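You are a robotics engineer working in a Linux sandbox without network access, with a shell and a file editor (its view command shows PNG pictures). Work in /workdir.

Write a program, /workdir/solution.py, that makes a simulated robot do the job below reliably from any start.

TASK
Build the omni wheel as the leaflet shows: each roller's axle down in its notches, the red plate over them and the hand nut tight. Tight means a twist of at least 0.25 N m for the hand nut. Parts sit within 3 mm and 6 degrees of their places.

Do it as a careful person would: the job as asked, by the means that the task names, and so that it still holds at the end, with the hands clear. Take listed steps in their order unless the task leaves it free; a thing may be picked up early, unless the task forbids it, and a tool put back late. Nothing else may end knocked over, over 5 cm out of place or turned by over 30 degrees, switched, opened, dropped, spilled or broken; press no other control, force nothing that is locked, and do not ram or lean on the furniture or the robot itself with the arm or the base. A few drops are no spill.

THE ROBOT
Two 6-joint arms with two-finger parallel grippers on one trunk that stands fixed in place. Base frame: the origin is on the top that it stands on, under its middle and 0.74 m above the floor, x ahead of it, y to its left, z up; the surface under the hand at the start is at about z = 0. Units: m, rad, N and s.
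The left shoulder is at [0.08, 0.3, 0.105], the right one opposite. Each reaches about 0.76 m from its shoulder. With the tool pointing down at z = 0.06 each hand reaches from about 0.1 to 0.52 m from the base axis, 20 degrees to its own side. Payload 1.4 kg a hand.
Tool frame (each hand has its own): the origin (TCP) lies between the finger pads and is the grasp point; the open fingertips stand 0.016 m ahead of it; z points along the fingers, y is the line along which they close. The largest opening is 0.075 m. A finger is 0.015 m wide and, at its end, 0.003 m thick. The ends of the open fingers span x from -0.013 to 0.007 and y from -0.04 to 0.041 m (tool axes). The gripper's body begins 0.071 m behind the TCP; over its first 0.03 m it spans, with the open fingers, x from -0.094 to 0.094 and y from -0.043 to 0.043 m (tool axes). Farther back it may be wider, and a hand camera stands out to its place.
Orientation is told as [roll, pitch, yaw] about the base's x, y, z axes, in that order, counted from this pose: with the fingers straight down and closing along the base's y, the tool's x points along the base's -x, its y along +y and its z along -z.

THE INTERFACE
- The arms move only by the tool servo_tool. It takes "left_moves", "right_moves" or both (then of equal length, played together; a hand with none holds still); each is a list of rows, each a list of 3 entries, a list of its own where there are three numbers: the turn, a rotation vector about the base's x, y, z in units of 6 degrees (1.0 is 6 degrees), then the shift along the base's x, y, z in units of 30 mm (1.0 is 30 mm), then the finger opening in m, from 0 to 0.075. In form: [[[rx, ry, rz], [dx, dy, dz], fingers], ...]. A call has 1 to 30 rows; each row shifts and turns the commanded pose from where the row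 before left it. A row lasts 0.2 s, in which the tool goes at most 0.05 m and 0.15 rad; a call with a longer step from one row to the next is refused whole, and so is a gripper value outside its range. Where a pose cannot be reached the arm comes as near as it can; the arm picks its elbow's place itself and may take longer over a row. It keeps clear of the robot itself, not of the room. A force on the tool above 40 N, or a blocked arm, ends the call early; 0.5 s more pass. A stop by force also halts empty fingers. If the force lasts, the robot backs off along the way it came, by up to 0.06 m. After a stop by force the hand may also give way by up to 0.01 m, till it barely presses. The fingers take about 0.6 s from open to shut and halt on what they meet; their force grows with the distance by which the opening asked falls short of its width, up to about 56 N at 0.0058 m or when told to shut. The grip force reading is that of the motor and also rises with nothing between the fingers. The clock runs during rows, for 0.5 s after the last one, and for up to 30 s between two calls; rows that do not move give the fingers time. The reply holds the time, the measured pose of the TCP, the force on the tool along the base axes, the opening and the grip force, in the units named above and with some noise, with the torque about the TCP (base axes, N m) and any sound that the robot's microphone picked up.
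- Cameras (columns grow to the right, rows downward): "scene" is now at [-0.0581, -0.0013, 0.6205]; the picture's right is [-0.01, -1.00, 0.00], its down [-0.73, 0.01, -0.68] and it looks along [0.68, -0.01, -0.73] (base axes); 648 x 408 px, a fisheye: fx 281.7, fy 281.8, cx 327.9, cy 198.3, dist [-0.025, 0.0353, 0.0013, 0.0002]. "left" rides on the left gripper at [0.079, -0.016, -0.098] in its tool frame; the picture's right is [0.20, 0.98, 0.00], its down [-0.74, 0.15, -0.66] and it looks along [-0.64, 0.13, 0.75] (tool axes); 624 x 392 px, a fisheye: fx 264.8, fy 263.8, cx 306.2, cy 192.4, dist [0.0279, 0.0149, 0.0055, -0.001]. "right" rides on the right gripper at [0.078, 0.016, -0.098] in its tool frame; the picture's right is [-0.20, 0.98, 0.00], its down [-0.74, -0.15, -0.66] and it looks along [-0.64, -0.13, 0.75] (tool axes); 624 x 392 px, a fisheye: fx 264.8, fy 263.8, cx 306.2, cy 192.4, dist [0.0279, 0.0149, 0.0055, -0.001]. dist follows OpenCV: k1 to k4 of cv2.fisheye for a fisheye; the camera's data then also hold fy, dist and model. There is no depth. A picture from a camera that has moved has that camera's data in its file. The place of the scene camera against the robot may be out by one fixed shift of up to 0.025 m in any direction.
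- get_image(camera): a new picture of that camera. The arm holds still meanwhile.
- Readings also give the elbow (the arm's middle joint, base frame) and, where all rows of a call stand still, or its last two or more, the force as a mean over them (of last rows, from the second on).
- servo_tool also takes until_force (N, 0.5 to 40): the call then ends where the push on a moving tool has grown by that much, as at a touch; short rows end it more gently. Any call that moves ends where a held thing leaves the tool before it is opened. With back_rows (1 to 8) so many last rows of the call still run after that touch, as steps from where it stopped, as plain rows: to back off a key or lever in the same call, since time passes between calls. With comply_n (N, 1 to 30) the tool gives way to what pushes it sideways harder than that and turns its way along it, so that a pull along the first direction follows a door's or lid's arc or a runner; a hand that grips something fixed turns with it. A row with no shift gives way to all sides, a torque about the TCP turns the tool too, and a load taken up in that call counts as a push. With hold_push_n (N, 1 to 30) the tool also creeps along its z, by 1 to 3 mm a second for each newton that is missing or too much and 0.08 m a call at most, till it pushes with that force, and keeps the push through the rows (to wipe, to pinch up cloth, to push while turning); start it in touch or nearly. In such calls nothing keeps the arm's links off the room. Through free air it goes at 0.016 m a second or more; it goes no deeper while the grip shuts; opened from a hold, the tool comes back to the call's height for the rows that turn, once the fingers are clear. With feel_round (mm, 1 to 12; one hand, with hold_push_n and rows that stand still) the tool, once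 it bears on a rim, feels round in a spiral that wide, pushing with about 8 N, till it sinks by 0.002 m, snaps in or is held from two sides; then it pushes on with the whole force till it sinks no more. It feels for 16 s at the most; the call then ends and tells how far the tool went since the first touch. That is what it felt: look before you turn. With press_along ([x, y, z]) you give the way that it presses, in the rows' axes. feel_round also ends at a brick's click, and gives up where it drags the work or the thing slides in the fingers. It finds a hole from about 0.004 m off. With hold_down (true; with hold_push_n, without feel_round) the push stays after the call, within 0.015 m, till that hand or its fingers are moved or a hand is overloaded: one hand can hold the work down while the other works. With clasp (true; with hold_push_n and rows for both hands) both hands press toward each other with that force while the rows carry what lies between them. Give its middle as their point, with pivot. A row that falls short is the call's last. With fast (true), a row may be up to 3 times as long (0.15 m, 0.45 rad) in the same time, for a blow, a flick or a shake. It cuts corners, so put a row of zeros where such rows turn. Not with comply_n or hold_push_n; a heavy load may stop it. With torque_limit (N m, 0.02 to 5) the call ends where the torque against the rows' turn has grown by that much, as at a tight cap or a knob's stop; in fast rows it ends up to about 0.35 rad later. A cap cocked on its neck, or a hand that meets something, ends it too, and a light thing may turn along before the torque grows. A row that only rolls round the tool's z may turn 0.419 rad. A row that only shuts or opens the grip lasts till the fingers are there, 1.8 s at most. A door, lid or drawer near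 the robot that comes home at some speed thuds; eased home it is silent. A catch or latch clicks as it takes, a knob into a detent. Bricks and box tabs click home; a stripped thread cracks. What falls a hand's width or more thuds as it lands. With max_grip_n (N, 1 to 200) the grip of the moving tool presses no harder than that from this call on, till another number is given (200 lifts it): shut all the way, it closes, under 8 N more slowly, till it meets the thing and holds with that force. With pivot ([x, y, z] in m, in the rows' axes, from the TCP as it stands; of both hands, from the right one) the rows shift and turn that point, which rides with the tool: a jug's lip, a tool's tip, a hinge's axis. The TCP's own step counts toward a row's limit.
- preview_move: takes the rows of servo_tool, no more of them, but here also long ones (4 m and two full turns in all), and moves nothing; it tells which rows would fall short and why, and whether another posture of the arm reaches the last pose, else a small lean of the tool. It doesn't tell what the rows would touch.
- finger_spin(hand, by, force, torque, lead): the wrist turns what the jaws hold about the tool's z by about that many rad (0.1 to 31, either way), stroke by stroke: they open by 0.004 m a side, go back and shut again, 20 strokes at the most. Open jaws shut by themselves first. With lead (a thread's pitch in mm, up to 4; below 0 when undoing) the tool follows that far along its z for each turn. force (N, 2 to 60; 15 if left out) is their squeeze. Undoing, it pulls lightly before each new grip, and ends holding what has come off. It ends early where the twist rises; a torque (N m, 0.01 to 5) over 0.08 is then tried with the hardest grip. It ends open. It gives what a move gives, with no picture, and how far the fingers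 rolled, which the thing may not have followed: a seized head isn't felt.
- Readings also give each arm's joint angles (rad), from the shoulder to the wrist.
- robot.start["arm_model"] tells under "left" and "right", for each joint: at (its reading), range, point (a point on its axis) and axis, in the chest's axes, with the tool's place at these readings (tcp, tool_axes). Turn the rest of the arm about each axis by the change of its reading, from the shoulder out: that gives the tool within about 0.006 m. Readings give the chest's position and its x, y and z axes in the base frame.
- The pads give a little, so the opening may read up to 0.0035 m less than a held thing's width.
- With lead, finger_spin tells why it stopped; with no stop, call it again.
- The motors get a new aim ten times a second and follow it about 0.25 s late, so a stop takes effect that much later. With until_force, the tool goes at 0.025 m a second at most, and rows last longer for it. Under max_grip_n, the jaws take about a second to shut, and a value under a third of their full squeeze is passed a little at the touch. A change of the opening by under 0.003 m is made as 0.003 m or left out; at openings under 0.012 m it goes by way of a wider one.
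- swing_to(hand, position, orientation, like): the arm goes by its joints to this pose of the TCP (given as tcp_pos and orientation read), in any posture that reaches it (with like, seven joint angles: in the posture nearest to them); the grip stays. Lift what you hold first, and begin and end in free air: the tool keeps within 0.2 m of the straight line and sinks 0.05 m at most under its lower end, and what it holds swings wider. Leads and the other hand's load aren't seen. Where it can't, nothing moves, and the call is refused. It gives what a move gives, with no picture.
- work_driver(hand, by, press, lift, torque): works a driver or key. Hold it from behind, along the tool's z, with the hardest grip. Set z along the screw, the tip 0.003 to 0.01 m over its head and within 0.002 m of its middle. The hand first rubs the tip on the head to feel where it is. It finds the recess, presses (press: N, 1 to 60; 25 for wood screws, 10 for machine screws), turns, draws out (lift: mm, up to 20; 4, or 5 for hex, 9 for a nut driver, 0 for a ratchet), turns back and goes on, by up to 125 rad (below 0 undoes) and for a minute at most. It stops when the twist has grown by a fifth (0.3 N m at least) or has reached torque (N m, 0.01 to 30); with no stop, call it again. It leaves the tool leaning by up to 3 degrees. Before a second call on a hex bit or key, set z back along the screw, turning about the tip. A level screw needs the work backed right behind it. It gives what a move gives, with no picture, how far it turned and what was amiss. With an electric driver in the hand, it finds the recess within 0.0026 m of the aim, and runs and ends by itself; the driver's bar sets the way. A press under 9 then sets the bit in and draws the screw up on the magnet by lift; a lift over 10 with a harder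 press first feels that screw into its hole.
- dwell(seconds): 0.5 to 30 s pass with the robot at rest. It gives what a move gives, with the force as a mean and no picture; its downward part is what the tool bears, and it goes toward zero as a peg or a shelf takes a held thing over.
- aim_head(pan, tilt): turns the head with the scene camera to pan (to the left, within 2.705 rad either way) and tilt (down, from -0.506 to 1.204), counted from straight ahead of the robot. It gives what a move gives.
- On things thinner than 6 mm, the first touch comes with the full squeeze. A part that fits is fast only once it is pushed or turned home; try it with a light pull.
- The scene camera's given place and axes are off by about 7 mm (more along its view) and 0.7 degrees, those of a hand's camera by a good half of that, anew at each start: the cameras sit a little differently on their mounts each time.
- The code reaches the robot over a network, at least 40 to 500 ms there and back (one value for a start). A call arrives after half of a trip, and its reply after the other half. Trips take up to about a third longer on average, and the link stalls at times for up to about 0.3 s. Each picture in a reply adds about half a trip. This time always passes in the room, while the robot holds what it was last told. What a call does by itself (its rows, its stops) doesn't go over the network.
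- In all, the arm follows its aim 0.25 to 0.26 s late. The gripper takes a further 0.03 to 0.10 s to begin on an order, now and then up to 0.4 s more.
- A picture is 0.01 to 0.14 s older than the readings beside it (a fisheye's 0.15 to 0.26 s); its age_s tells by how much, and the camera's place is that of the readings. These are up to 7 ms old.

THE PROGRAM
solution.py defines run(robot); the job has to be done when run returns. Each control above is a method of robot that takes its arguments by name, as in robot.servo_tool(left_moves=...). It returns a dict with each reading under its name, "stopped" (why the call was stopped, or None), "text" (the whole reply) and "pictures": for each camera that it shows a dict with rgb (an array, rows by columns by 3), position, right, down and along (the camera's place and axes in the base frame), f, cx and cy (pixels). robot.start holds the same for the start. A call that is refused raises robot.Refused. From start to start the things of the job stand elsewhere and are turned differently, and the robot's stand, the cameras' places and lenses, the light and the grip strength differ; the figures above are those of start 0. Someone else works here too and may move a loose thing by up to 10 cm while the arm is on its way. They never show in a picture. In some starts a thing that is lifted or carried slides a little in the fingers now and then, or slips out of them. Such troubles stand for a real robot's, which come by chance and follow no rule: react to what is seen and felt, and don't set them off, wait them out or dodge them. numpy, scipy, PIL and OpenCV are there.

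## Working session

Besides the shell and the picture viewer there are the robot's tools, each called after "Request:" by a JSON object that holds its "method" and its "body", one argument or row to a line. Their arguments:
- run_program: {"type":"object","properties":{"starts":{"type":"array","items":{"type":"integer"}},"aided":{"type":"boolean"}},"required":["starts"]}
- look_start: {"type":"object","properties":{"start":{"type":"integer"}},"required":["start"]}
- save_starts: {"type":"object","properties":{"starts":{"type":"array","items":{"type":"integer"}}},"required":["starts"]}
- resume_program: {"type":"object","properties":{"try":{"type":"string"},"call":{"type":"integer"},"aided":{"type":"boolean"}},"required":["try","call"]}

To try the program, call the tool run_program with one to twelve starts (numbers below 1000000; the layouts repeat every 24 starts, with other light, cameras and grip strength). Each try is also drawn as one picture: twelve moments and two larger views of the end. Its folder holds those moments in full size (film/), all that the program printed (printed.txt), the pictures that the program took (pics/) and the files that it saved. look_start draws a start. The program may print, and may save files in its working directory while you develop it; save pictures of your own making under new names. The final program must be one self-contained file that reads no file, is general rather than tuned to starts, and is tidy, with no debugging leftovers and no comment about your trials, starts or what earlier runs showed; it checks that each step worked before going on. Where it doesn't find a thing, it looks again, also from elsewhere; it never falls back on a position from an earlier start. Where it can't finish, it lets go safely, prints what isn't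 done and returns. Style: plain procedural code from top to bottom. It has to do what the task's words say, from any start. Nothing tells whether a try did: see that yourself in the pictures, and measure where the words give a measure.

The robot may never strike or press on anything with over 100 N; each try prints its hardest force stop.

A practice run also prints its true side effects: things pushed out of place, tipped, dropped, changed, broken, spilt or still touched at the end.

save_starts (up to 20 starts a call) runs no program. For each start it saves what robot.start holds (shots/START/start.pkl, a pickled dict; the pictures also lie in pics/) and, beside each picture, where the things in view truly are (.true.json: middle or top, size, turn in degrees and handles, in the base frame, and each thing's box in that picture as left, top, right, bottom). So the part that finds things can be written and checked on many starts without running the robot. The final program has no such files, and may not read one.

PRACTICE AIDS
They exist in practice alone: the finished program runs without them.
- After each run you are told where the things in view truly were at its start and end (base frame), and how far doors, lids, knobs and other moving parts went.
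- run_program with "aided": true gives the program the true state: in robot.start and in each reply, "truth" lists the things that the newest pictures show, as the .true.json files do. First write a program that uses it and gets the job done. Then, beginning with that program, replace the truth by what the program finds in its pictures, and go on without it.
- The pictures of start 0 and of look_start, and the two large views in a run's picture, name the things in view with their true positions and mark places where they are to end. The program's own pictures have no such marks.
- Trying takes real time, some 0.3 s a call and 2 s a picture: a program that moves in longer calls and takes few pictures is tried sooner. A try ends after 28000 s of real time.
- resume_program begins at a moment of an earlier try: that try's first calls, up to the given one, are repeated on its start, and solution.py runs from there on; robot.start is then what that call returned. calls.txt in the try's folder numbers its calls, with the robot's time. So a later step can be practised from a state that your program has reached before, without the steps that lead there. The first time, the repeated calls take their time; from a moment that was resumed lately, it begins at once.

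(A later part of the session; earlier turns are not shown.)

```bash
cd /workdir; wc -l src/*; cat build.sh; cat src/d_look.py
```

```text
  258 src/a_geometry.py
  296 src/b_vision.py
  223 src/c_motion.py
  256 src/d_look.py
  476 src/e_job.py
   62 src/z_dev.py
 1571 total
#!/bin/bash
# usage: build.sh extra.py  -> development solution.py
cd /workdir; cat src/[a-y]_*.py src/z_dev.py "$@" > solution.py; python -m py_compile solution.py
# ---------------------------------------------------------------- looking with the head

def head_view(job):
    """A head picture in which the robot is masked, and so is all but the table once that is known."""
    picture = job["robot"].get_image(camera="scene")["pictures"]["scene"]
    view = prepare(picture, stated_camera(picture) @ job["head error"])
    balls = robot_balls(job, job["arms"])
    sphere = unit(np.column_stack(combinations(*[np.linspace(-1, 1, 4)] * 3)))
    view["hidden"] = mask_of(view, pose(), balls[:, None, :3] + balls[:, None, 3:] * sphere) | job["off table"]
    return view


def find_room(job):
    """Aims the head over the table, and finds the leaflet and the table's edges."""
    for pan, tilt in [(-0.15, 1.0), (0.2, 0.9), (-0.5, 0.9)]:
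        command(job, "aim_head", pan=pan, tilt=tilt)
        command(job, "dwell", seconds=0.5)
        job.update({"head error": pose(), "off table": False})
        view = head_view(job)
        bare = dict(view, hidden=np.zeros_like(view["hidden"]))
        view["camera"] = true_head_camera(bare, [arm["stated"]["base"] for arm in job["arms"]])
        job["head error"] = inv(bare["camera"]) @ view["camera"]
        job["leaflet"] = find_leaflet(view)
        if job["leaflet"] is not None:
            leaflet = grown(leaflet_mask(view, job["leaflet"]), 1)
            job["edges"] = find_table(dict(view, hidden=view["hidden"] | leaflet), job["leaflet"])
            ground = on_plane(view, np.dstack(np.indices(leaflet.shape)[::-1]), 0)
            job["off table"] = ~grown(~leaflet, 4) | (inside_table(job, ground) < -10 * MM)
            return
    raise RuntimeError("the leaflet and the table are not to be seen")


def inside_table(job, points):
    normals, distances = job["edges"]
    return np.min(distances - points @ normals.T, axis=-1)


def in_sight(view, kind, frame):
    """The share of a part that a picture would show."""
    return 1 - sample(view["hidden"], project(view, apply(frame, np.vstack(solid(kind)))), 1).mean()


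def note_parts(job, view, kind, middle, half):
    """Brings the map of loose parts up to date. What a picture can't show stays where it was last seen."""
    def within(thing):
        place = thing["pose"][:3, 3]
        by_wheel = not view["close"] and job["wheel"] and apart(thing, job["wheel"]) < WHEEL_RADIUS + 14 * MM
        return abs(place[:2] - middle[:2]).max() < half and inside_table(job, place) > -10 * MM and not by_wheel

    def outdated(thing):
        replaced = any(apart(thing, other) < 20 * MM for other in found)
        return thing["kind"] == kind and (replaced or within(thing) and in_sight(view, kind, thing["pose"]) > 0.9)

    found = [thing for thing in find_parts(view, kind, middle, half) if within(thing)]
    job["things"] = found + [thing for thing in job["things"] if not outdated(thing)]


def survey(job, kinds=("roller", "plate", "nut")):
    """Looks over the whole table for the wheel, for loose parts and for bare places."""
    view, wheel = head_view(job), job["wheel"]
    found = find_parts(view, wheel["kind"] if wheel else "hub", *WHOLE_TABLE)
    found = [thing for thing in found if believable(thing) and thing["seen"] > 0.4]
    if found and (not wheel or apart(wheel, found[0]) > 25 * MM):
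        job["wheel"] = found[0]
    pixels = project(view, job["grid"])
    job["bare"] = np.where(sample(view["hidden"], pixels, 1) > 0, job["bare"], sample(view["table"], pixels) > 0.5)
    if job["wheel"]:
        rim = prism(circle(70 * MM), 10 * MM, 22 * MM)
        view["hidden"] |= mask_of(view, (found + [job["wheel"]])[0]["pose"], [rim])
    for kind in kinds:
        note_parts(job, view, kind, *WHOLE_TABLE)
    debug("survey", job, view)  #DBG


# ---------------------------------------------------------------- looking with a hand

def hand_view(job, arm):
    """A picture of a hand's camera, once it is still, in which the fingers and what they hold are masked."""
    for _ in range(5):
        picture = job["robot"].get_image(camera=arm["name"])["pictures"][arm["name"]]
        stated_mount = arm.setdefault("stated mount", inv(arm["read"]) @ stated_camera(picture))
        before, arm["read"] = arm["read"], stated_camera(picture) @ inv(stated_mount)
        if norm(difference(before, arm["read"])[0]) < 1.7 * MM:
            break
    view = prepare(picture, tool_of(arm) @ arm.setdefault("mount", stated_mount), close=True)
    load = [apply(arm["held"]["pose"], piece) for piece in solid(arm["held"]["kind"])] if arm["held"] else []
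    view["hidden"] = grown(mask_of(view, tool_of(arm), finger_solid(arm["width"]) + load), 3)
    return view


def find_mount(job, arm):
    """Finds how a camera truly sits on its hand, from where it sees the open fingers."""
    set_fingers(job, arm, WIDE_OPEN)
    for bearing in (70 * DEG, 0, -40 * DEG, 110 * DEG):
        view, edges = hand_view(job, arm), finger_outline(arm["width"])
        view["hidden"][:] = False
        fingers = fit_outline(view, "nut", lambda _: edges, tool_of(arm), [6 * MM] * 3 + [0.2 * DEG] * 3,
                              (20, 14, 10, 6, 3, 2, 1.5))
        debug("mount", arm, view, fingers)  #DBG
        if fingers["fit"] > 0.5:
            arm["mount"], arm["mount found"] = inv(fingers["pose"]) @ view["camera"], True
            return
        park(job, arm, bearing)
    raise RuntimeError(f"the {arm['name']} camera doesn't make out its fingers")


def learn(arm, view, found, mapped):
    """A Kalman step on the joints' errors and on the pose of a part that lies still. Gives that pose.

    Unless it is the part that this hand saw last, it is taken to lie level and near its place on the map.
    In the arm's ready posture, the place of its tool is taken as read.
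    """
    read, ready = joints_for(arm["stated"], arm["read"]), link_frames(arm["stated"], READY_JOINTS)[-1]
    spoked, covariance = found["kind"] in SPOKED, arm["covariance"]
    covariance[:6, :6] += np.eye(6) * (0.001**2 + 0.007**2 * norm(read - arm["last read"]))
    ray = np.r_[apply(inv(found["pose"]), view["camera"][:3, 3]), 0, 0, 0] * (0.003 if spoked else 0.012)
    noise = np.diag([0.25 * MM] * 3 + [0.2 * DEG if spoked else 2 * DEG] * 3) ** 2
    noise += np.outer(ray, ray) + 2 * found["covariance"]
    in_tool = arm["mount"] @ inv(view["camera"]) @ found["pose"]

    def offset(errors):
        return (ready - link_frames(arm["stated"], READY_JOINTS + errors)[-1])[..., :3, 3]

    def compare():
        errors = arm["errors"] + 1e-5 * np.eye(7, 6, -1)
        seen = pose(at=offset(errors)) @ link_frames(arm["stated"], read + errors)[-1] @ in_tool
        misses = np.array([to_vector(inv(arm["landmark"]) @ frame) for frame in seen])
        slopes = np.c_[(misses[0] - misses[1:]).T / 1e-5, np.eye(6)]
        return misses[0], slopes, inv(slopes @ covariance @ slopes.T + noise)

    miss, slopes, weight = compare()
    surprise = miss @ weight @ miss  #DBG
    if miss @ weight @ miss > 25:
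        arm["landmark"] = pose(turn(Z, heading(found["pose"])), [*mapped[:2, 3], REST_HEIGHT[found["kind"]]])
        miss = np.maximum(compare()[0], [-1, -1, 0, -1, -1, -1])
        doubt = np.maximum([4 * MM, 4 * MM, 0.7 * MM, 0.7 * DEG, 0.7 * DEG, 1], 0.7 * abs(miss))
        if found["kind"] in STUDDED:
            doubt[2:5] = 0.3 * MM, 0.1 * DEG, 0.1 * DEG
        covariance[6:], covariance[:, 6:] = 0, 0
        covariance[6:, 6:] = np.diag(doubt**2)
        miss, slopes, weight = compare()
    gain = covariance @ slopes.T @ weight
    covariance -= gain @ slopes @ covariance
    arm["covariance"] = (covariance + covariance.T) / 2
    arm["errors"] = arm["errors"] + gain[:6] @ miss
    arm["base"] = arm["stated"]["base"] + offset(arm["errors"])
    arm["landmark"] = arm["landmark"] @ from_vector(gain[6:] @ miss)
    arm["last read"], view["camera"] = read, tool_of(arm) @ arm["mount"]
    debug("learn", arm, view, found, miss, surprise)  #DBG
    return tool_of(arm) @ in_tool if spoked else arm["landmark"]


def measure_held(arm, view):
    """Finds how the part lies in the fingers. Tells whether the picture leaves no doubt about that."""
    held, tool = arm["held"], view["camera"] @ inv(arm["mount"])
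    kind, before, fingers = held["kind"], tool @ held["pose"], finger_solid(arm["width"])
    view = dict(view, hidden=grown(mask_of(view, tool, fingers), 3))
    unmoved = fit_outline(view, kind, outline_of(kind), before, [0.1 * MM] * 3 + [0.1 * DEG] * 3, (1.5,))["fit"] > 0.35
    if kind == "roller":
        view["hidden"] = grown(mask_of(view, tool, [piece[piece[:, 0] > 0] for piece in fingers]), 1)
    found = measure(view, kind, before)
    if found["fit"] < 0.8 and not unmoved:
        found = max(found, measure(view, kind, before, (20, 14, 9, 6, 4, 3, 2, 1.5)), key=lambda thing: thing["fit"])
    debug("held", arm, view, found, {"fit": unmoved})  #DBG
    if believable(found) and (found["fit"] > 0.68 or not unmoved):
        shift, spin = difference(before, found["pose"])
        slid = norm(np.cross(shift, unit((before - view["camera"])[:3, 3]))) > 0.5 * MM or norm(spin) > 5 * DEG
        held["looks"] = 1 if slid else held["looks"] + 1
        held["pose"] = inv(tool) @ between(before, found["pose"], 1 / min(held["looks"], 3))
    return believable(found) or unmoved


def locate(job, arm, thing):
    """Measures a part with a hand's camera. Gives the picture, or None if the part isn't in it."""
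    view, kind = hand_view(job, arm), thing["kind"]
    found = [measure(view, kind, thing["pose"])]
    if found[0]["fit"] < 0.85:
        found += find_parts(view, kind, thing["pose"][:3, 3], 0.05)
    found = min(filter(believable, found), key=lambda other: apart(thing, other) - 0.04 * other["fit"], default=None)
    if not found:
        debug("missing", arm, view, thing)  #DBG
        return None
    alike = round((heading(thing["pose"]) - heading(found["pose"])) / SYMMETRY[kind]) * SYMMETRY[kind]
    found = measure(view, kind, found["pose"] @ pose(turn(Z, alike)), (1.5,))
    thing.update(found, pose=learn(arm, view, found, thing["pose"]))
    return view


def must_locate(job, arm, thing):
    """Like locate, but a part that isn't there is struck off the map and the step is broken off."""
    view = locate(job, arm, thing)
    if view is None:
        job["things"] = [other for other in job["things"] if other is not thing]
        raise RuntimeError(f"the {thing['kind']} is not where it was last seen")
    return view


def off_seat(view, seat, roller):
    """How far a roller lies from a seat, across the line of sight."""
    ray = unit(seat[:3, 3] - view["camera"][:3, 3])
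    return norm([*np.cross(roller[:3, 3] - seat[:3, 3], ray), 15 * MM * np.cross(roller[:3, 0], seat[:3, 0]) @ ray])


def check_seats(job, view):
    """Notes which of the seats in sight hold a roller, and which rollers lie loose on or by the hub."""
    hub, askew = job["wheel"]["pose"], []
    seats = hub @ seat_of(np.arange(8))
    view = dict(view, hidden=view["hidden"] | mask_of(view, hub, [prism(circle(6 * MM), HUB_TOP, STUD_TOP)]))
    for index, seat in enumerate(seats):
        if in_sight(view, "roller", seat) > 0.8 and unit(view["camera"][:3, 3] - seat[:3, 3])[2] > 0.77:
            spread = [8 * MM] * 3 + [4 * DEG, 4 * DEG, 20 * DEG]
            roller = fit_outline(view, "roller", seated_outline, seat, spread, (3, 2, 1.5, 1.5))
            there = roller["fit"] > 0.5 and has_colour(view, "roller", seat)
            job["filled"][index] = there and off_seat(view, seat, roller["pose"]) < 1.5 * MM
            job["things"] = [thing for thing in job["things"] if apart(thing, {"pose": seat}) > 12 * MM]
            if there and not job["filled"][index]:
                askew.append(dict(roller, kind="roller", pose=seat))
            debug("seat", index, view, seat, dict(roller, fit=roller["fit"] * there))  #DBG
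    for seat in [*seats[job["filled"]], *(roller["pose"] for roller in askew)]:
        view["hidden"] |= grown(mask_of(view, seat, solid("roller")), 3)
    note_parts(job, view, "roller", hub[:3, 3], 0.09)
    job["things"] += askew
    debug("seats", job)  #DBG


def nut_on_stud(job, view):
    """The pose of the nut, or None if it isn't on the stud."""
    yaw, height = combinations(np.arange(4) * 15 * DEG, NUT_SEAT + np.array([2, 8]) * MM)
    spread = [0.07 * MM, 0.07 * MM, 6 * MM, 0.2 * DEG, 0.2 * DEG, 20 * DEG]
    nut = max((fit_outline(view, "nut", outline_of("nut"), guess, spread, (8, 5, 3, 2, 1.5))
               for guess in job["wheel"]["pose"] @ pose(turn(Z, yaw), np.outer(height, Z))), key=lambda fit: fit["fit"])
    debug("nut", job, view, nut)  #DBG
    return nut["pose"] if nut["fit"] > 0.4 and has_colour(view, "nut", nut["pose"]) else None


def inspect_wheel(job, arm, views):
    """Looks at the wheel from several sides, past what the hand holds. That also trues up the arm."""
    rolls = []
    for _ in range(views):
        yaw, pitch, ahead = combinations(np.arange(24) * 15 * DEG, [0, 15 * DEG, 30 * DEG], [0.02, 0.04])
        ahead += 0.06 * pitch + (0.7 * RADIUS[arm["held"]["kind"]] if arm["held"] else 0)
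        middle = job["wheel"]["pose"][:3, 3] * (1, 1, 0)
        tools = pose(turn(Z, yaw), middle) @ pose(turn(Y, pitch) @ DOWN, np.outer(ahead, X) + 0.095 * Z)
        roll = joints_for(arm, tools)[:, 5]
        costs = effort(job, arm, tools, WIDE_OPEN) + 6 * abs(pitch - len(rolls) % 2 * 20 * DEG) - 20 * ahead
        costs += sum(5 * np.exp(-(roll - other) ** 2) for other in rolls)
        if not np.isfinite(costs.min()):
            raise RuntimeError("the hand can't get over the wheel")
        rolls.append(roll[costs.argmin()])
        travel(job, arm, tools[costs.argmin()])
        view = must_locate(job, arm, job["wheel"])
        if job["wheel"]["kind"] == "hub":
            check_seats(job, view)
    return view
```

```bash
cd /workdir; cat src/e_job.py; cat src/z_dev.py
```

```text
# ---------------------------------------------------------------- fetching parts

def grasps(kind, yaw, pitch, lean):
    """Tool poses in a part's frame that have it between the pads, with the fingertips just clear of the ground."""
    rotations = turn(Z, yaw) @ turn(X, lean) @ turn(Y, pitch) @ DOWN
    on_part, on_pad, ground = {"roller": (0, (-4.5, 0, 8), -12), "plate": (13, (-1.5, 0, 12.5), 7.3),
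                               "nut": (11, (-4.5, 0, 9), 0)}.get(kind, (45, (-2.5, 0, 9), 34.3))
    places = on_part * Z - rotations @ on_pad
    tips = np.column_stack(combinations([-6, 5], [-22, 22], [16]))
    lowest = places[:, 2] + (rotations[:, 2] @ tips.T).min(axis=1)
    return pose(rotations, (places + np.outer(np.maximum(ground + 2.2 - lowest, 0), Z)) * MM)


def inward(arm, thing):
    """The direction from a part toward the ring in which an arm works best."""
    out = (thing["pose"][:3, 3] - arm["base"]) * (1, 1, 0)
    return unit(out) * np.sign(0.3 - norm(out))


def rakes(job, arm, thing):
    """Costs and tool poses in a part's frame that set the shut fingertips on it, to draw it within reach."""
    pitch, roll = combinations(np.array([0, 20, 40, 50, 55, 60, 64, 68]) * DEG, np.arange(-105, 106, 15) * DEG)
    x, y, _ = thing["pose"][:3, 3] - arm["base"]
    rotations = turn(Z, np.arctan2(y, x)) @ turn(Y, -pitch) @ turn(Z, roll) @ DOWN
    top = thing["pose"][:3, 3] - 6 * MM * inward(arm, thing) + (10 * MM if thing["kind"] == "roller" else NUT_TOP) * Z
    tools = pose(rotations, top) @ pose(at=-16 * MM * Z)
    return 15 + 2 * pitch + effort(job, arm, tools, 0, thing), inv(thing["pose"]) @ tools


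def choose_grasp(job, arm, thing):
    """The cost of the best grasp, its pose in the part's frame, and the opening for it. A rake's opening is 0."""
    kind, choices = thing["kind"], []
    pitches = np.array([25, 10, 0, -10, -20, -30, -38, -45, -50]) * DEG
    leans = np.array([0, -10, 10] if kind == "roller" else [0]) * DEG
    yaw, pitch, lean = combinations(np.arange(24) * 15 * DEG, pitches, leans)
    askew = abs(np.sin(yaw)) if kind == "roller" else abs(np.sin(3 * yaw)) * (kind == "nut")
    holds = grasps(kind, yaw, pitch, lean)
    costs = abs(pitch) / (15 * DEG) + abs(lean) / (7 * DEG) + (askew > 0.1) * (3 + 2 * askew)
    costs += (1 + 2 * job["random"].random(len(costs))) * misses(job, thing)
    for group, opening in [(askew < 0.1, GRIP_WIDTH[kind] + 14 * MM), (askew > 0.1, 56 * MM)]:
        totals = costs[group] + effort(job, arm, thing["pose"] @ holds[group], opening, thing) if group.any() else []
        choices += [(total, hold, opening) for total, hold in zip(totals, holds[group])]
    if kind not in STUDDED and apart(thing, job["wheel"]) > 0.1:
        choices += [(total, hold, 0) for total, hold in zip(*rakes(job, arm, thing))]
    return min(choices, key=lambda choice: choice[0])


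def misses(job, thing):
    """How often taking a part from about this place has failed."""
    return sum(apart(thing, other) < 30 * MM for other in job["missed"])


def reach_for(job, arm, thing):
    """Comes over a part by sight and goes down to it."""
    for _ in range(6):
        cost, hold, opening = choose_grasp(job, arm, thing)
        if not np.isfinite(cost):
            raise RuntimeError(f"the {arm['name']} hand can't get at the {thing['kind']}")
        expected = thing["pose"]
        debug("grasp", arm, thing, cost, hold)  #DBG
        travel(job, arm, backed(expected @ hold, HOVER), opening)
        must_locate(job, arm, thing)
        shift, spin = difference(expected, thing["pose"])
        if norm(shift) < 5 * MM and norm(spin) < 6 * DEG:
            break
    move(job, arm, [backed(thing["pose"] @ hold, 22 * MM)], 10 * MM)
    expected = thing["pose"]
    if opening:
        must_locate(job, arm, thing)
    if norm(difference(expected, thing["pose"])[0]) > 5 * MM:
        raise RuntimeError(f"the {thing['kind']} has moved")
    move(job, arm, [backed(thing["pose"] @ hold, 15 * MM), thing["pose"] @ hold], 5 * MM)
    hand_view(job, arm)  #DBG


def pick_up(job, arm, thing):
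    """Takes a part and lifts it; one that can't be taken where it lies is only drawn nearer. Tells whether it is held."""
    job["sought"] = thing
    reach_for(job, arm, thing)
    if arm["opening"] == 0:
        pressing, pull = raised(tool_of(arm), -14 * MM), pose(at=45 * MM * inward(arm, thing))
        follow(job, arm, [pressing, pull @ pressing], 4 * MM)
        hand_view(job, arm)  #DBG
        move(job, arm, [raised(pull @ pressing, 30 * MM), backed(pull @ pressing, 0.09)], 12 * MM)
        job["missed"].append(dict(job.pop("sought")))
        thing["pose"] = pull @ thing["pose"]
        locate(job, arm, thing)
        return False
    set_fingers(job, arm, 0)
    if not max(GRIP_WIDTH[thing["kind"]] - 6 * MM, 4 * MM) < arm["width"] < 46 * MM:
        raise RuntimeError(f"the fingers missed the {thing['kind']}")
    job["things"] = [other for other in job["things"] if other is not thing]
    arm["held"] = {"kind": thing["kind"], "pose": inv(tool_of(arm)) @ thing["pose"], "looks": 0}
    move(job, arm, [raised(tool_of(arm), 5 * MM), backed(tool_of(arm), HOVER)], 12 * MM)
    del job["sought"]
    return True


def let_go(job, arm, gap):
    """Stops pressing, parts the fingers by a gap and draws them back."""
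    tool = tool_of(arm)
    follow(job, arm, [tool], rest=0)
    arm["held"] = None
    set_fingers(job, arm, arm["width"] + gap)
    move(job, arm, [backed(tool, HOVER)], 12 * MM)


def put_down(job, arm):
    """Lays what a hand holds on a bare place of the table where the building arm can get at it from all sides."""
    kind, builder = arm["held"]["kind"], dict(job["builder"], held=None)
    room = cv2.distanceTransform(np.uint8(job["bare"]), cv2.DIST_L2, 5)[::4, ::4] * 5 * MM
    places = job["grid"][::4, ::4] + REST_HEIGHT[kind] * Z
    costs = 150 * np.maximum(RADIUS[kind] + 25 * MM - room, 0) + 3 * norm(places - tool_of(arm)[:3, 3], axis=-1)
    costs += 40 * np.maximum(RADIUS[kind] + 0.1 - inside_table(job, places), 0)
    costs += 40 * np.maximum(abs(norm(places - builder["base"], axis=-1) - 0.32) - 0.12 + RADIUS[kind], 0)
    index, yaw, tilt = combinations(np.argsort(costs.ravel())[:150], np.arange(12) * 30 * DEG, [0, 8 * DEG])
    spots = pose(turn(Z, yaw), places.reshape(-1, 3)[index])
    upward = arm["held"]["pose"][2, :3]
    less_slanted = pose(turn(unit(np.cross(Z, upward)), tilt), np.outer(tilt * RADIUS[kind], Z))
    tools = spots @ less_slanted @ inv(arm["held"]["pose"])
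    costs = costs.ravel()[index] + 30 * tilt + effort(job, arm, raised(tools, 4 * MM), arm["width"] + 12 * MM)
    square = grasps(kind, *combinations(np.arange(0, 359 * DEG, SYMMETRY[kind]), [0], [0]))
    best = np.argsort(costs)[:300]
    efforts = [effort(dict(job, arms=[builder]), builder, spots[best] @ hold, 56 * MM) for hold in square]
    costs = costs[best] + np.sort(np.minimum(efforts, 12), axis=0)[:len(square) // 2].mean(axis=0)
    if not np.isfinite(costs.min()):
        raise RuntimeError(f"there is no place to put the {kind} down")
    tool = tools[best[costs.argmin()]]
    debug("put", arm, spots[best[costs.argmin()]], costs.min())  #DBG
    travel(job, arm, backed(tool, HOVER))
    follow(job, arm, [raised(tool, 10 * MM), raised(tool, -8 * MM)], 8 * MM)
    thing = {"kind": kind, "pose": tool_of(arm) @ arm["held"]["pose"], "fit": 1, "seen": 1}
    debug("down", thing)  #DBG
    if kind in STUDDED:
        job["wheel"] = thing
    else:
        job["things"].append(thing)
    let_go(job, arm, 14 * MM)


def search(job, kind, round_):
    """Moves the arms elsewhere, so that all three cameras see other parts of the table."""
    for arm in job["arms"]:
        park(job, arm, [120, 20, -30, 80, 50, -10][round_ % 6] * DEG)
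        if kind != "hub":
            view = hand_view(job, arm)
            view["hidden"] |= leaflet_mask(view, job["leaflet"])
            view["hidden"] |= mask_of(view, job["wheel"]["pose"], [prism(circle(85 * MM), 0, 30 * MM)])
            note_parts(job, view, kind, tool_of(arm)[:3, 3], 0.2)


def next_part(job, kind):
    """The loose part of a kind that is easiest to get, and the arm to get it with."""
    for round_ in range(7):
        survey(job)
        choices = [(np.inf, None, None)]
        for thing in [thing for thing in job["things"] if thing["kind"] == kind]:
            if believable(thing) or round_ > 1 and not misses(job, thing):
                extra = 2 * misses(job, thing) + 10 * (1 - thing["fit"]) + 30 * min(apart(thing, job["wheel"]), 0.15)
                extra -= 100 * (apart(thing, job["wheel"]) < 80 * MM)
                choices += [(choose_grasp(job, arm, thing)[0] + extra + 5 * (arm is not job["builder"]), arm, thing)
                            for arm in job["arms"]]
        cost, arm, thing = min(choices, key=lambda choice: choice[0])
        if np.isfinite(cost):
            return arm, thing
        search(job, kind, round_)
    raise RuntimeError(f"no loose {kind} is to be found within reach")


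def held_squarely(arm):
    """Whether the part lies in the fingers so that it can be fitted."""
    held = arm["held"]
    axis, wanted, limit = (0, X, 25 * DEG) if held["kind"] == "roller" else (2, Z, 7 * DEG)
    askew = held["kind"] == "roller" and abs(held["pose"][1, 0]) > 0.17
    return not askew and abs(held["pose"][:3, axis] @ wanted) > np.cos(limit)


def fetch(job, kind):
    """Gets a part squarely into the building hand, by way of a nearer place on the table if need be."""
    if job["builder"]["held"]:
        if job["builder"]["held"]["kind"] == kind and held_squarely(job["builder"]) and job["setbacks"] % 2:
            return
        put_down(job, job["builder"])
    for _ in range(12):
        arm, thing = next_part(job, kind)
        if arm is not job["builder"]:
            park(job, job["builder"], 20 * DEG)
        if pick_up(job, arm, thing):
            if measure_held(arm, hand_view(job, arm)) and arm is job["builder"] and held_squarely(arm):
                return
            put_down(job, arm)
        if arm is not job["builder"]:
            park(job, arm)
    raise RuntimeError(f"no {kind} could be taken squarely")


# ---------------------------------------------------------------- building the wheel

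def come_over(job, arm, places, costs, height):
    """Carries the held part to a height over the best of some places on the wheel. Gives that place."""
    tools = job["wheel"]["pose"] @ places @ inv(arm["held"]["pose"])
    costs = costs + effort(job, arm, tools, arm["width"] + 8 * MM, job["wheel"])
    if not np.isfinite(costs.min()):
        raise RuntimeError(f"the hand can't bring the {arm['held']['kind']} to its place")
    travel(job, arm, raised(tools[costs.argmin()], height))
    return places[costs.argmin()]


def line_up(job, arm, place, height):
    """Brings the held part to a height over its place on the wheel, by sight. Gives the tool pose that fits it."""
    lead = np.zeros(3)
    for attempt, tolerance in enumerate(np.array([1.2, 1.2, 1.5, 1.8, 2.2, 3]) * MM):
        measure_held(arm, must_locate(job, arm, job["wheel"]))
        goal = job["wheel"]["pose"] @ place
        shift, spin = difference(tool_of(arm) @ arm["held"]["pose"], raised(goal, height))
        debug("line", height, shift, spin)  #DBG
        if norm(shift[:2]) > 25 * MM or not held_squarely(arm):
            break
        there = norm(shift * (1, 1, 0.15)) < tolerance and norm(spin) < 3 * DEG
        if attempt and not there:
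            lead[:2] += np.clip(shift[:2] / 2, -1 * MM, 1 * MM)
        tool = pose(at=lead) @ goal @ inv(arm["held"]["pose"])
        if there:
            return tool
        move(job, arm, [raised(tool, height + max(-shift[2] / 2, 10 * MM)), raised(tool, height)], 8 * MM)
    raise RuntimeError(f"the {arm['held']['kind']} could not be lined up with its place")


def lower_into(job, arm, place, offset, height, depth):
    """Lines the held part up over a place on the wheel, and lowers it till it bears. Gives where it stands off that place."""
    tool = line_up(job, arm, place @ pose(at=offset), height)
    follow(job, arm, [raised(tool, height - 2 * MM), raised(tool, -depth)], 3 * MM)
    if arm["held"]["kind"] == "plate":
        measure_held(arm, hand_view(job, arm))
    else:
        must_locate(job, arm, job["wheel"])
    debug("line", 0, *difference(tool_of(arm) @ arm["held"]["pose"], job["wheel"]["pose"] @ place))  #DBG
    return (inv(job["wheel"]["pose"] @ place) @ tool_of(arm) @ arm["held"]["pose"])[:3, 3]


def roller_places(index):
    """The ways to hold a roller in some seats, and what their leaning costs."""
    index, flip, lean = combinations(index, [0, np.pi], np.array([0, -10, 10, -18, 18]) * DEG)
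    return seat_of(index) @ pose(turn(Z, flip) @ turn(X, lean)), abs(lean) / (6 * DEG)


def seat_roller(job, arm):
    fetch(job, "roller")
    place = come_over(job, arm, *roller_places(np.flatnonzero(~job["filled"])), HOVER)
    for along, allowed in np.array([[0, 2.2], [0, 2.2], [1.5, 3], [-1.5, 3], [0, 5]]) * MM:
        _, aside, height = lower_into(job, arm, place, along * X, 18 * MM, 6 * MM)
        if abs(aside) < 1.5 * MM and height < allowed:
            let_go(job, arm, 8 * MM)
            check_seats(job, must_locate(job, arm, job["wheel"]))
            return
        move(job, arm, [raised(tool_of(arm), 28 * MM - height)], 5 * MM)
    raise RuntimeError("the roller doesn't go down into its notches")


def fit_plate(job, arm):
    fetch(job, "plate")
    view = inspect_wheel(job, arm, 1)
    if not job["filled"].all():
        raise RuntimeError("a roller has left its seat")
    plate = {"kind": "plate", "pose": tool_of(arm) @ arm["held"]["pose"]}
    angles = square_turn(view, job["wheel"]) - square_turn(view, plate) + np.arange(4) * 90 * DEG
    place = come_over(job, arm, pose(turn(Z, angles), HUB_TOP * Z), 0, 55 * MM)
    line_up(job, arm, place, 46 * MM)
    for _ in range(3):
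        height = lower_into(job, arm, place, np.zeros(3), 20 * MM, 7 * MM)[2]
        if height < 3 * MM:
            job["wheel"]["kind"] = "wheel"
            let_go(job, arm, 14 * MM)
            return
        move(job, arm, [raised(tool_of(arm), 28 * MM - height)], 5 * MM)
    raise RuntimeError("the plate doesn't go down over the post")


def round_stud(centre, first, last, count=16):
    """Tool poses that hold the nut at a centre, from one heading to another."""
    return pose(at=centre + 2 * MM * Z) @ grasps("nut", *combinations(np.linspace(first, last, count), [0], [0]))


def turning_range(job, arm):
    """The first and last heading of the longest clockwise stroke that the wrist and the room allow."""
    joints = joints_for(arm, round_stud(job["wheel"]["pose"][:3, 3] + NUT_SEAT * Z, 0, -715 * DEG, 144))
    free = reachable(arm, joints, 0.12) & (clearance(job, arm, joints, NUT_OPENING, job["wheel"])[0] > 15 * MM)
    steps = max(np.split(np.arange(144), np.flatnonzero(~free)), key=len)
    return (steps[0] + 1) * -5 * DEG, steps[-1] * -5 * DEG


def start_nut(job, arm):
    """Sets the nut on the stud and gives it a first stroke under a light push, so that the thread takes."""
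    fetch(job, "nut")
    first, last = turning_range(job, arm)
    nut = round_stud(np.zeros(3), first - 10 * DEG, last)[0] @ arm["held"]["pose"]
    place = pose(turn(Z, [heading(nut) - heading(job["wheel"]["pose"])]), STUD_TOP * Z)
    place = come_over(job, arm, place, 0, 25 * MM)
    for offset in np.array([[0, 0, 0], [1, 0, 0], [-0.5, 1, 0], [-0.5, -1, 0]]) * MM:
        height = lower_into(job, arm, place, offset, 7 * MM, 14 * MM)[2]
        if height < -5 * MM:
            wheel, spins = job["wheel"]["pose"], pose(turn(Z, np.linspace(0, last - first + 20 * DEG, 16)))
            follow(job, arm, wheel @ spins @ inv(wheel) @ raised(tool_of(arm), -5 * MM))
            let_go(job, arm, NUT_OPENING - arm["width"])
            return
        move(job, arm, [raised(tool_of(arm), 17 * MM - height)], 5 * MM)
    raise RuntimeError("the nut doesn't go onto the stud")


def tighten(job, arm, centre, angle, last, idle):
    """Bears down so that the wheel holds on the table, and turns the nut step by step. Gives the twist reached."""
    depth, push, twists = 0, 0, [0]
    for _ in range(40):
        wanted = min(21 + 2 * np.sum(np.array(twists) > 0.15), 31)
        depth = np.clip(depth + min(wanted - push, 12) * 1.1 * MM, 0, 0.11)
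        step = (push > 16) * np.clip((TWIST_AIMED + 0.03 - twists[-1]) / 1.3, 2 * DEG, 15 * DEG)
        angle -= step
        reply = follow(job, arm, round_stud(centre - depth * Z, angle, angle, 1), 5 * MM, rest=3)
        push = reply[arm["name"] + "_ft_force"][2]
        twists += [reply[arm["name"] + "_torque"][2] - idle] if step else []
        if twists[-1] > TWIST_AIMED or angle < last or reply["stopped"]:
            break
    follow(job, arm, round_stud(centre, angle, angle, 1), 8 * MM)
    debug("twists", np.array(twists) * 100, idle, depth / MM)  #DBG
    return max(twists)


def screw_nut(job, arm):
    """Runs the nut down stroke by stroke, each centred by sight, and tightens it. Gives the twist reached."""
    first, last = turning_range(job, arm)
    if first - last < 75 * DEG:
        raise RuntimeError("the hand has no room to turn the nut")
    home, gaps, idle, twist = job["wheel"]["pose"][:3, 3], [], [], 0
    travel(job, arm, round_stud(home + (NUT_SEAT + 35 * MM) * Z, last, last)[0], NUT_OPENING)
    for _ in range(80):
        nut = nut_on_stud(job, must_locate(job, arm, job["wheel"]))
        if nut is None:
            raise RuntimeError("the nut is not on the stud")
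        gaps.append(nut[2, 3] - job["wheel"]["pose"][2, 3] - NUT_SEAT)
        stalled = len(gaps) > 4 and gaps[-5] - gaps[-1] < 0.2 * MM * (first - last)
        if twist > TWIST_NEEDED + 0.03:
            if gaps[-1] > 2 * MM:
                raise RuntimeError("the nut jams before it is down on the plate")
            return twist
        centre, start = nut[:3, 3], first - (first - heading(nut)) % SYMMETRY["nut"]
        angle = last + (heading(tool_of(arm)) + np.pi - last + 1) % (2 * np.pi) - 1
        move(job, arm, round_stud(centre, angle, start), 15 * MM)
        set_fingers(job, arm, 0)
        if abs(arm["width"] - GRIP_WIDTH["nut"]) > 5 * MM:
            raise RuntimeError("the fingers missed the nut")
        if idle and (gaps[-1] < 0.4 * MM or stalled):
            twist = tighten(job, arm, centre, start, last, np.median(idle))
        else:
            centres = np.linspace(centre, [*home[:2], centre[2] - 3 * MM], 16)
            idle.append(follow(job, arm, round_stud(centres, start, last), rest=2)[arm["name"] + "_torque"][2])
        set_fingers(job, arm, NUT_OPENING)
    raise RuntimeError("the nut doesn't get tight")


def new_arm(name, side):
    base = np.array([0.06, 0.3 * side, 0])
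    return {"name": name, "side": side, "base": base, "stated": {"base": base}, "opening": WIDE_OPEN, "held": None,
            "errors": np.zeros(6), "covariance": np.diag([0.012] * 3 + [0.045] * 3 + [0] * 6) ** 2,
            "landmark": pose(), "last read": np.zeros(6), "free moves": 1, "mount found": False}


def begin(robot):
    grid = table_grid(*WHOLE_TABLE, 5 * MM)
    return {"robot": robot, "arms": [new_arm("left", 1), new_arm("right", -1)], "random": np.random.default_rng(0),
            "wheel": None, "things": [], "missed": [], "setbacks": 0, "wheel moves": 0, "leaflet": None,
            "filled": np.zeros(8, bool), "grid": grid, "bare": np.zeros(grid.shape[:2], bool)}


def find_wheel(job, views):
    """Finds the wheel, gives it to the nearer arm to build, and looks it over."""
    for round_ in range(6):
        survey(job)
        if job["wheel"]:
            nearer = min(job["arms"], key=lambda arm: norm(arm["base"] - job["wheel"]["pose"][:3, 3]))
            builder = job.setdefault("builder", nearer)
            park(job, next(arm for arm in job["arms"] if arm is not builder))
            try:
                return inspect_wheel(job, builder, views)
            except RuntimeError as trouble:
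                print("Looking again:", trouble)
        search(job, "hub", round_)
    raise RuntimeError("the wheel is not to be found within reach")


def make_room(job, arm):
    """Carries the wheel to a better place if the hand can't work all round it where it stands."""
    cleared = dict(job, things=[thing for thing in job["things"] if thing["kind"] != "roller"])
    hold, worst = grasps("roller", *np.zeros((3, 1))), 0
    for index in np.flatnonzero(~job["filled"]):
        places, costs = roller_places(index)
        tools = job["wheel"]["pose"] @ places @ hold
        worst = max(worst, min(costs + effort(cleared, dict(arm, held=None), tools, 32 * MM, job["wheel"])))
    first, last = turning_range(job, dict(arm, held=None))
    debug("room", worst, (first - last) / DEG)  #DBG
    if (worst > 5 or first - last < 130 * DEG) and job["wheel moves"] < 3:
        job["wheel moves"] += 1
        if arm["held"]:
            put_down(job, arm)
        pick_up(job, arm, job["wheel"])
        job["wheel"]["fit"] = 0
        put_down(job, arm)
        inspect_wheel(job, arm, 3)


def free_hands(job, keeping):
    """Opens fingers that hold nothing and raises both hands. Only the keeping arm may go on holding a loose part."""
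    for arm in job["arms"]:
        if arm["held"] and arm["width"] < 4 * MM:
            arm["held"] = None
        if not arm["held"] and arm["opening"] == 0:
            set_fingers(job, arm, arm["width"] + 14 * MM)
        tool = tool_of(arm)
        ways = [raised(tool, min(20 * MM, 0.09 - tool[2, 3])), backed(tool, 0.11 - tool[2, 3])]
        if tool[2, 3] < 0.085:
            move(job, arm, [way for way in ways if reachable(arm, joints_for(arm, way))], 12 * MM)
        if arm["held"] and (arm is not keeping or arm["held"]["kind"] in STUDDED):
            put_down(job, arm)


def build(job):
    """Takes up the job from wherever it stands. Gives the twist of the nut."""
    free_hands(job, job.get("builder"))
    view = find_wheel(job, 2 if job["setbacks"] else 4)
    arm = job["builder"]
    if job["wheel"]["kind"] == "hub":
        make_room(job, arm)
        while not job["filled"].all():
            debug("mark", job, "roller", job["filled"].sum())  #DBG
            seat_roller(job, arm)
            if job["filled"].all():
                inspect_wheel(job, arm, 2)
        debug("mark", job, "plate")  #DBG
        fit_plate(job, arm)
        view = inspect_wheel(job, arm, 1)
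    if nut_on_stud(job, view) is None:
        debug("mark", job, "nut")  #DBG
        make_room(job, arm)
        start_nut(job, arm)
    debug("mark", job, "screw")  #DBG
    return screw_nut(job, arm)


def left_to_do(job):
    if job["wheel"] and job["wheel"]["kind"] == "wheel":
        return "the hand nut is not tight"
    return f"{8 - job['filled'].sum()} rollers are not seated, the plate is not on and the hand nut is not tight"


def run(robot):
    robot = _Proxy(robot)  #DBG
    job, twist = begin(robot), None
    _S["job"] = job  #DBG
    while twist is None and job["setbacks"] < 15:
        try:
            if job["leaflet"] is None:
                find_room(job)
                survey(job)
            for arm in job["arms"]:
                if not arm["mount found"]:
                    find_mount(job, arm)
            twist = build(job)
        except (RuntimeError, robot.Refused) as trouble:
            print("Setback:", trouble)
            job["setbacks"] += 1
    try:
        free_hands(job, None)
    except (RuntimeError, robot.Refused) as trouble:
        print("The hands are not clear:", trouble)
    print(f"The wheel is built; the nut took {twist:.2f} N m." if twist else f"Not done: {left_to_do(job)}.")


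import pickle as _pk, time as _tm, traceback as _tb, os as _os, builtins as _bi
np.set_printoptions(precision=1, suppress=True, linewidth=220)
_S = {"n": 0, "truth": [], "pic": 0, "t0": _tm.time(), "seat": []}
_log = open("dbg.txt", "w", buffering=1)
def dlog(*a): _bi.print(f"[{_S['n']}]", *a, file=_log)
def print(*a):
    dlog("##", *a)
    if a[0] not in ("square", "table", "Looking again:", "Setback:"): _bi.print(f"[{_S['n']}]", *a)
class _Proxy:
    def __init__(s, r): s._r = r; s.start = r.start; s.Refused = r.Refused
    def __getattr__(s, name):
        def call(**k):
            r = getattr(s._r, name)(**k); _S["n"] += 1
            if name == "get_image": _S["truth"] = r.get("truth", []); _S["pic"] += 1
            else:
                h = "left" if "left_moves" in k or k.get("hand") == "left" else "right"; rows = k.get(h + "_moves", [])
                o = {a: b for a, b in k.items() if "moves" not in a}
                dlog("  >", name[:5], h[0], len(rows), np.sum([x[1] for x in rows], 0) * 30, o or "", "t", r.get("time"), np.array(r[h + "_tcp_pos"]) * 1000, "F", r[h + "_ft_force"], "Tz", r[h + "_torque"][2], "w", r[h + "_grip_width"], r["stopped"] or "",
                     *[l for l in r["text"].split("\n") if l and not l.startswith(("left_", "right_", "left j", "right j", "time", "chest", "head pan"))])
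            return r
        return call
def _true(kind, at):
    c = [t for t in _S["truth"] if t["name"].endswith(kind)]
    return min(c, key=lambda t: norm(t["centre"] - at)) if c else None
def _mm(T): v = to_vector(T); return np.r_[v[:3] / MM, v[3:] / DEG]
def _keep(tag, view, **k):
    if KEEP:
        _os.makedirs("v", exist_ok=True)
        pic = {a: view[a] for a in ("f", "fy", "cx", "cy", "dist", "position", "right", "down", "along")}
        _pk.dump(dict(pic=pic, png=cv2.imencode(".png", view["rgb"])[1], camera=view["camera"], close=view["close"], hidden=np.packbits(view["hidden"]), truth=_S["truth"], **k), open(f"v/{_S['n']:04d}_{tag}.pkl", "wb"))
def debug(tag, *a):
    if tag == "survey":
        job, view = a; dlog("survey", *[f"{t['kind'][0]}{t['fit']:.2f}{(t['pose'][:2,3]*1000).round()}" for t in filter(None, [job["wheel"]] + job["things"])]); _keep(tag, view, things=job["things"])
    elif tag == "mount":
        arm, view, f = a; dlog("mount", arm["name"], round(f["fit"], 2), _mm(inv(tool_of(arm)) @ f["pose"])); _keep(tag, view, arm=arm)
    elif tag == "learn":
        arm, view, f, miss, sur = a; L = arm["landmark"]; t = _true(f["kind"], L[:3, 3])
        dlog("learn", f["kind"], f"fit {f['fit']:.2f} seen {f['seen']:.2f} sur {sur:.0f} miss", np.r_[miss[:3] / MM, miss[3:] / DEG], "err", arm["errors"] / DEG, "at", _mm(L), (t["centre"], t["yaw"], t["tilt"]) if t else "")
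        _keep(tag, view, arm=arm, things=[dict(f, pose=L)])
    elif tag == "held":
        arm, view, f, u = a; H = arm["mount"] @ inv(view["camera"]) @ f["pose"]; t = _true(f["kind"], f["pose"][:3, 3])
        dlog("held", f["kind"], f"fit {f['fit']:.2f}/{u['fit']:.2f} seen {f['seen']:.2f}", H[:3, 3] / MM, "axis", H[:3, 0 if f["kind"] == "roller" else 2] / DEG, "was", arm["held"]["pose"][:3, 3] / MM, "at", f["pose"][:3, 3] / MM, (t["centre"], t["yaw"], t["tilt"]) if t else ""); _keep(tag, view, arm=arm, things=[f])
    elif tag == "missing":
        arm, view, t = a; dlog("missing", t["kind"], _mm(t["pose"])); _keep(tag, view, arm=arm, things=[t])
    elif tag == "seat":
        i, view, seat, r = a; _S["seat"].append(f"{i}:{r['fit']:.2f}/{off_seat(view, seat, r['pose'])/MM:.1f}" if r["fit"] else f"{i}:-")
    elif tag == "seats":
        dlog("seats", a[0]["filled"] * 1, *_S["seat"]); _S["seat"] = []
    elif tag == "grasp":
        arm, t, c, hold = a; dlog("grasp", arm["name"], t["kind"], _mm(t["pose"]), round(c, 1), Rotation.from_matrix(hold[:3, :3] @ DOWN).as_euler("ZXY", True))
    elif tag == "line":
        R = tool_of(_S["job"]["builder"])[:3, :3]; dlog("line", a[0] / MM, a[1] @ R / MM, a[2] @ R / DEG)
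    elif tag == "nut":
        job, view, f = a; t = _true("nut", np.zeros(3)); h = _true("hub", np.zeros(3)); dlog("nut", round(f["fit"], 2), _mm(inv(job["wheel"]["pose"]) @ f["pose"]), *[(x["centre"], x["yaw"], x["tilt"]) for x in (t, h) if x]); _keep(tag, view, things=[dict(f, kind="nut")])
    elif tag == "put": dlog("put", a[0]["name"], _mm(a[1]), round(a[2], 1))
    elif tag == "down": dlog("down", _mm(a[0]["pose"]))
    elif tag == "mark":
        job = a[0]; _S["job"] = job; dlog("MARK", *a[1:], round(_tm.time() - _S["t0"])); _pk.dump({k: v for k, v in job.items() if k != "robot"}, open(f"job{_S['n']}.pkl", "wb"))
    else: dlog(tag, *a)
def restore(robot, path):
    job = _pk.load(open(path, "rb")); job["robot"] = _Proxy(robot); _S["job"] = job; _S["n"] = int(path.split("job")[-1][:-4]); return job
KEEP = True
```

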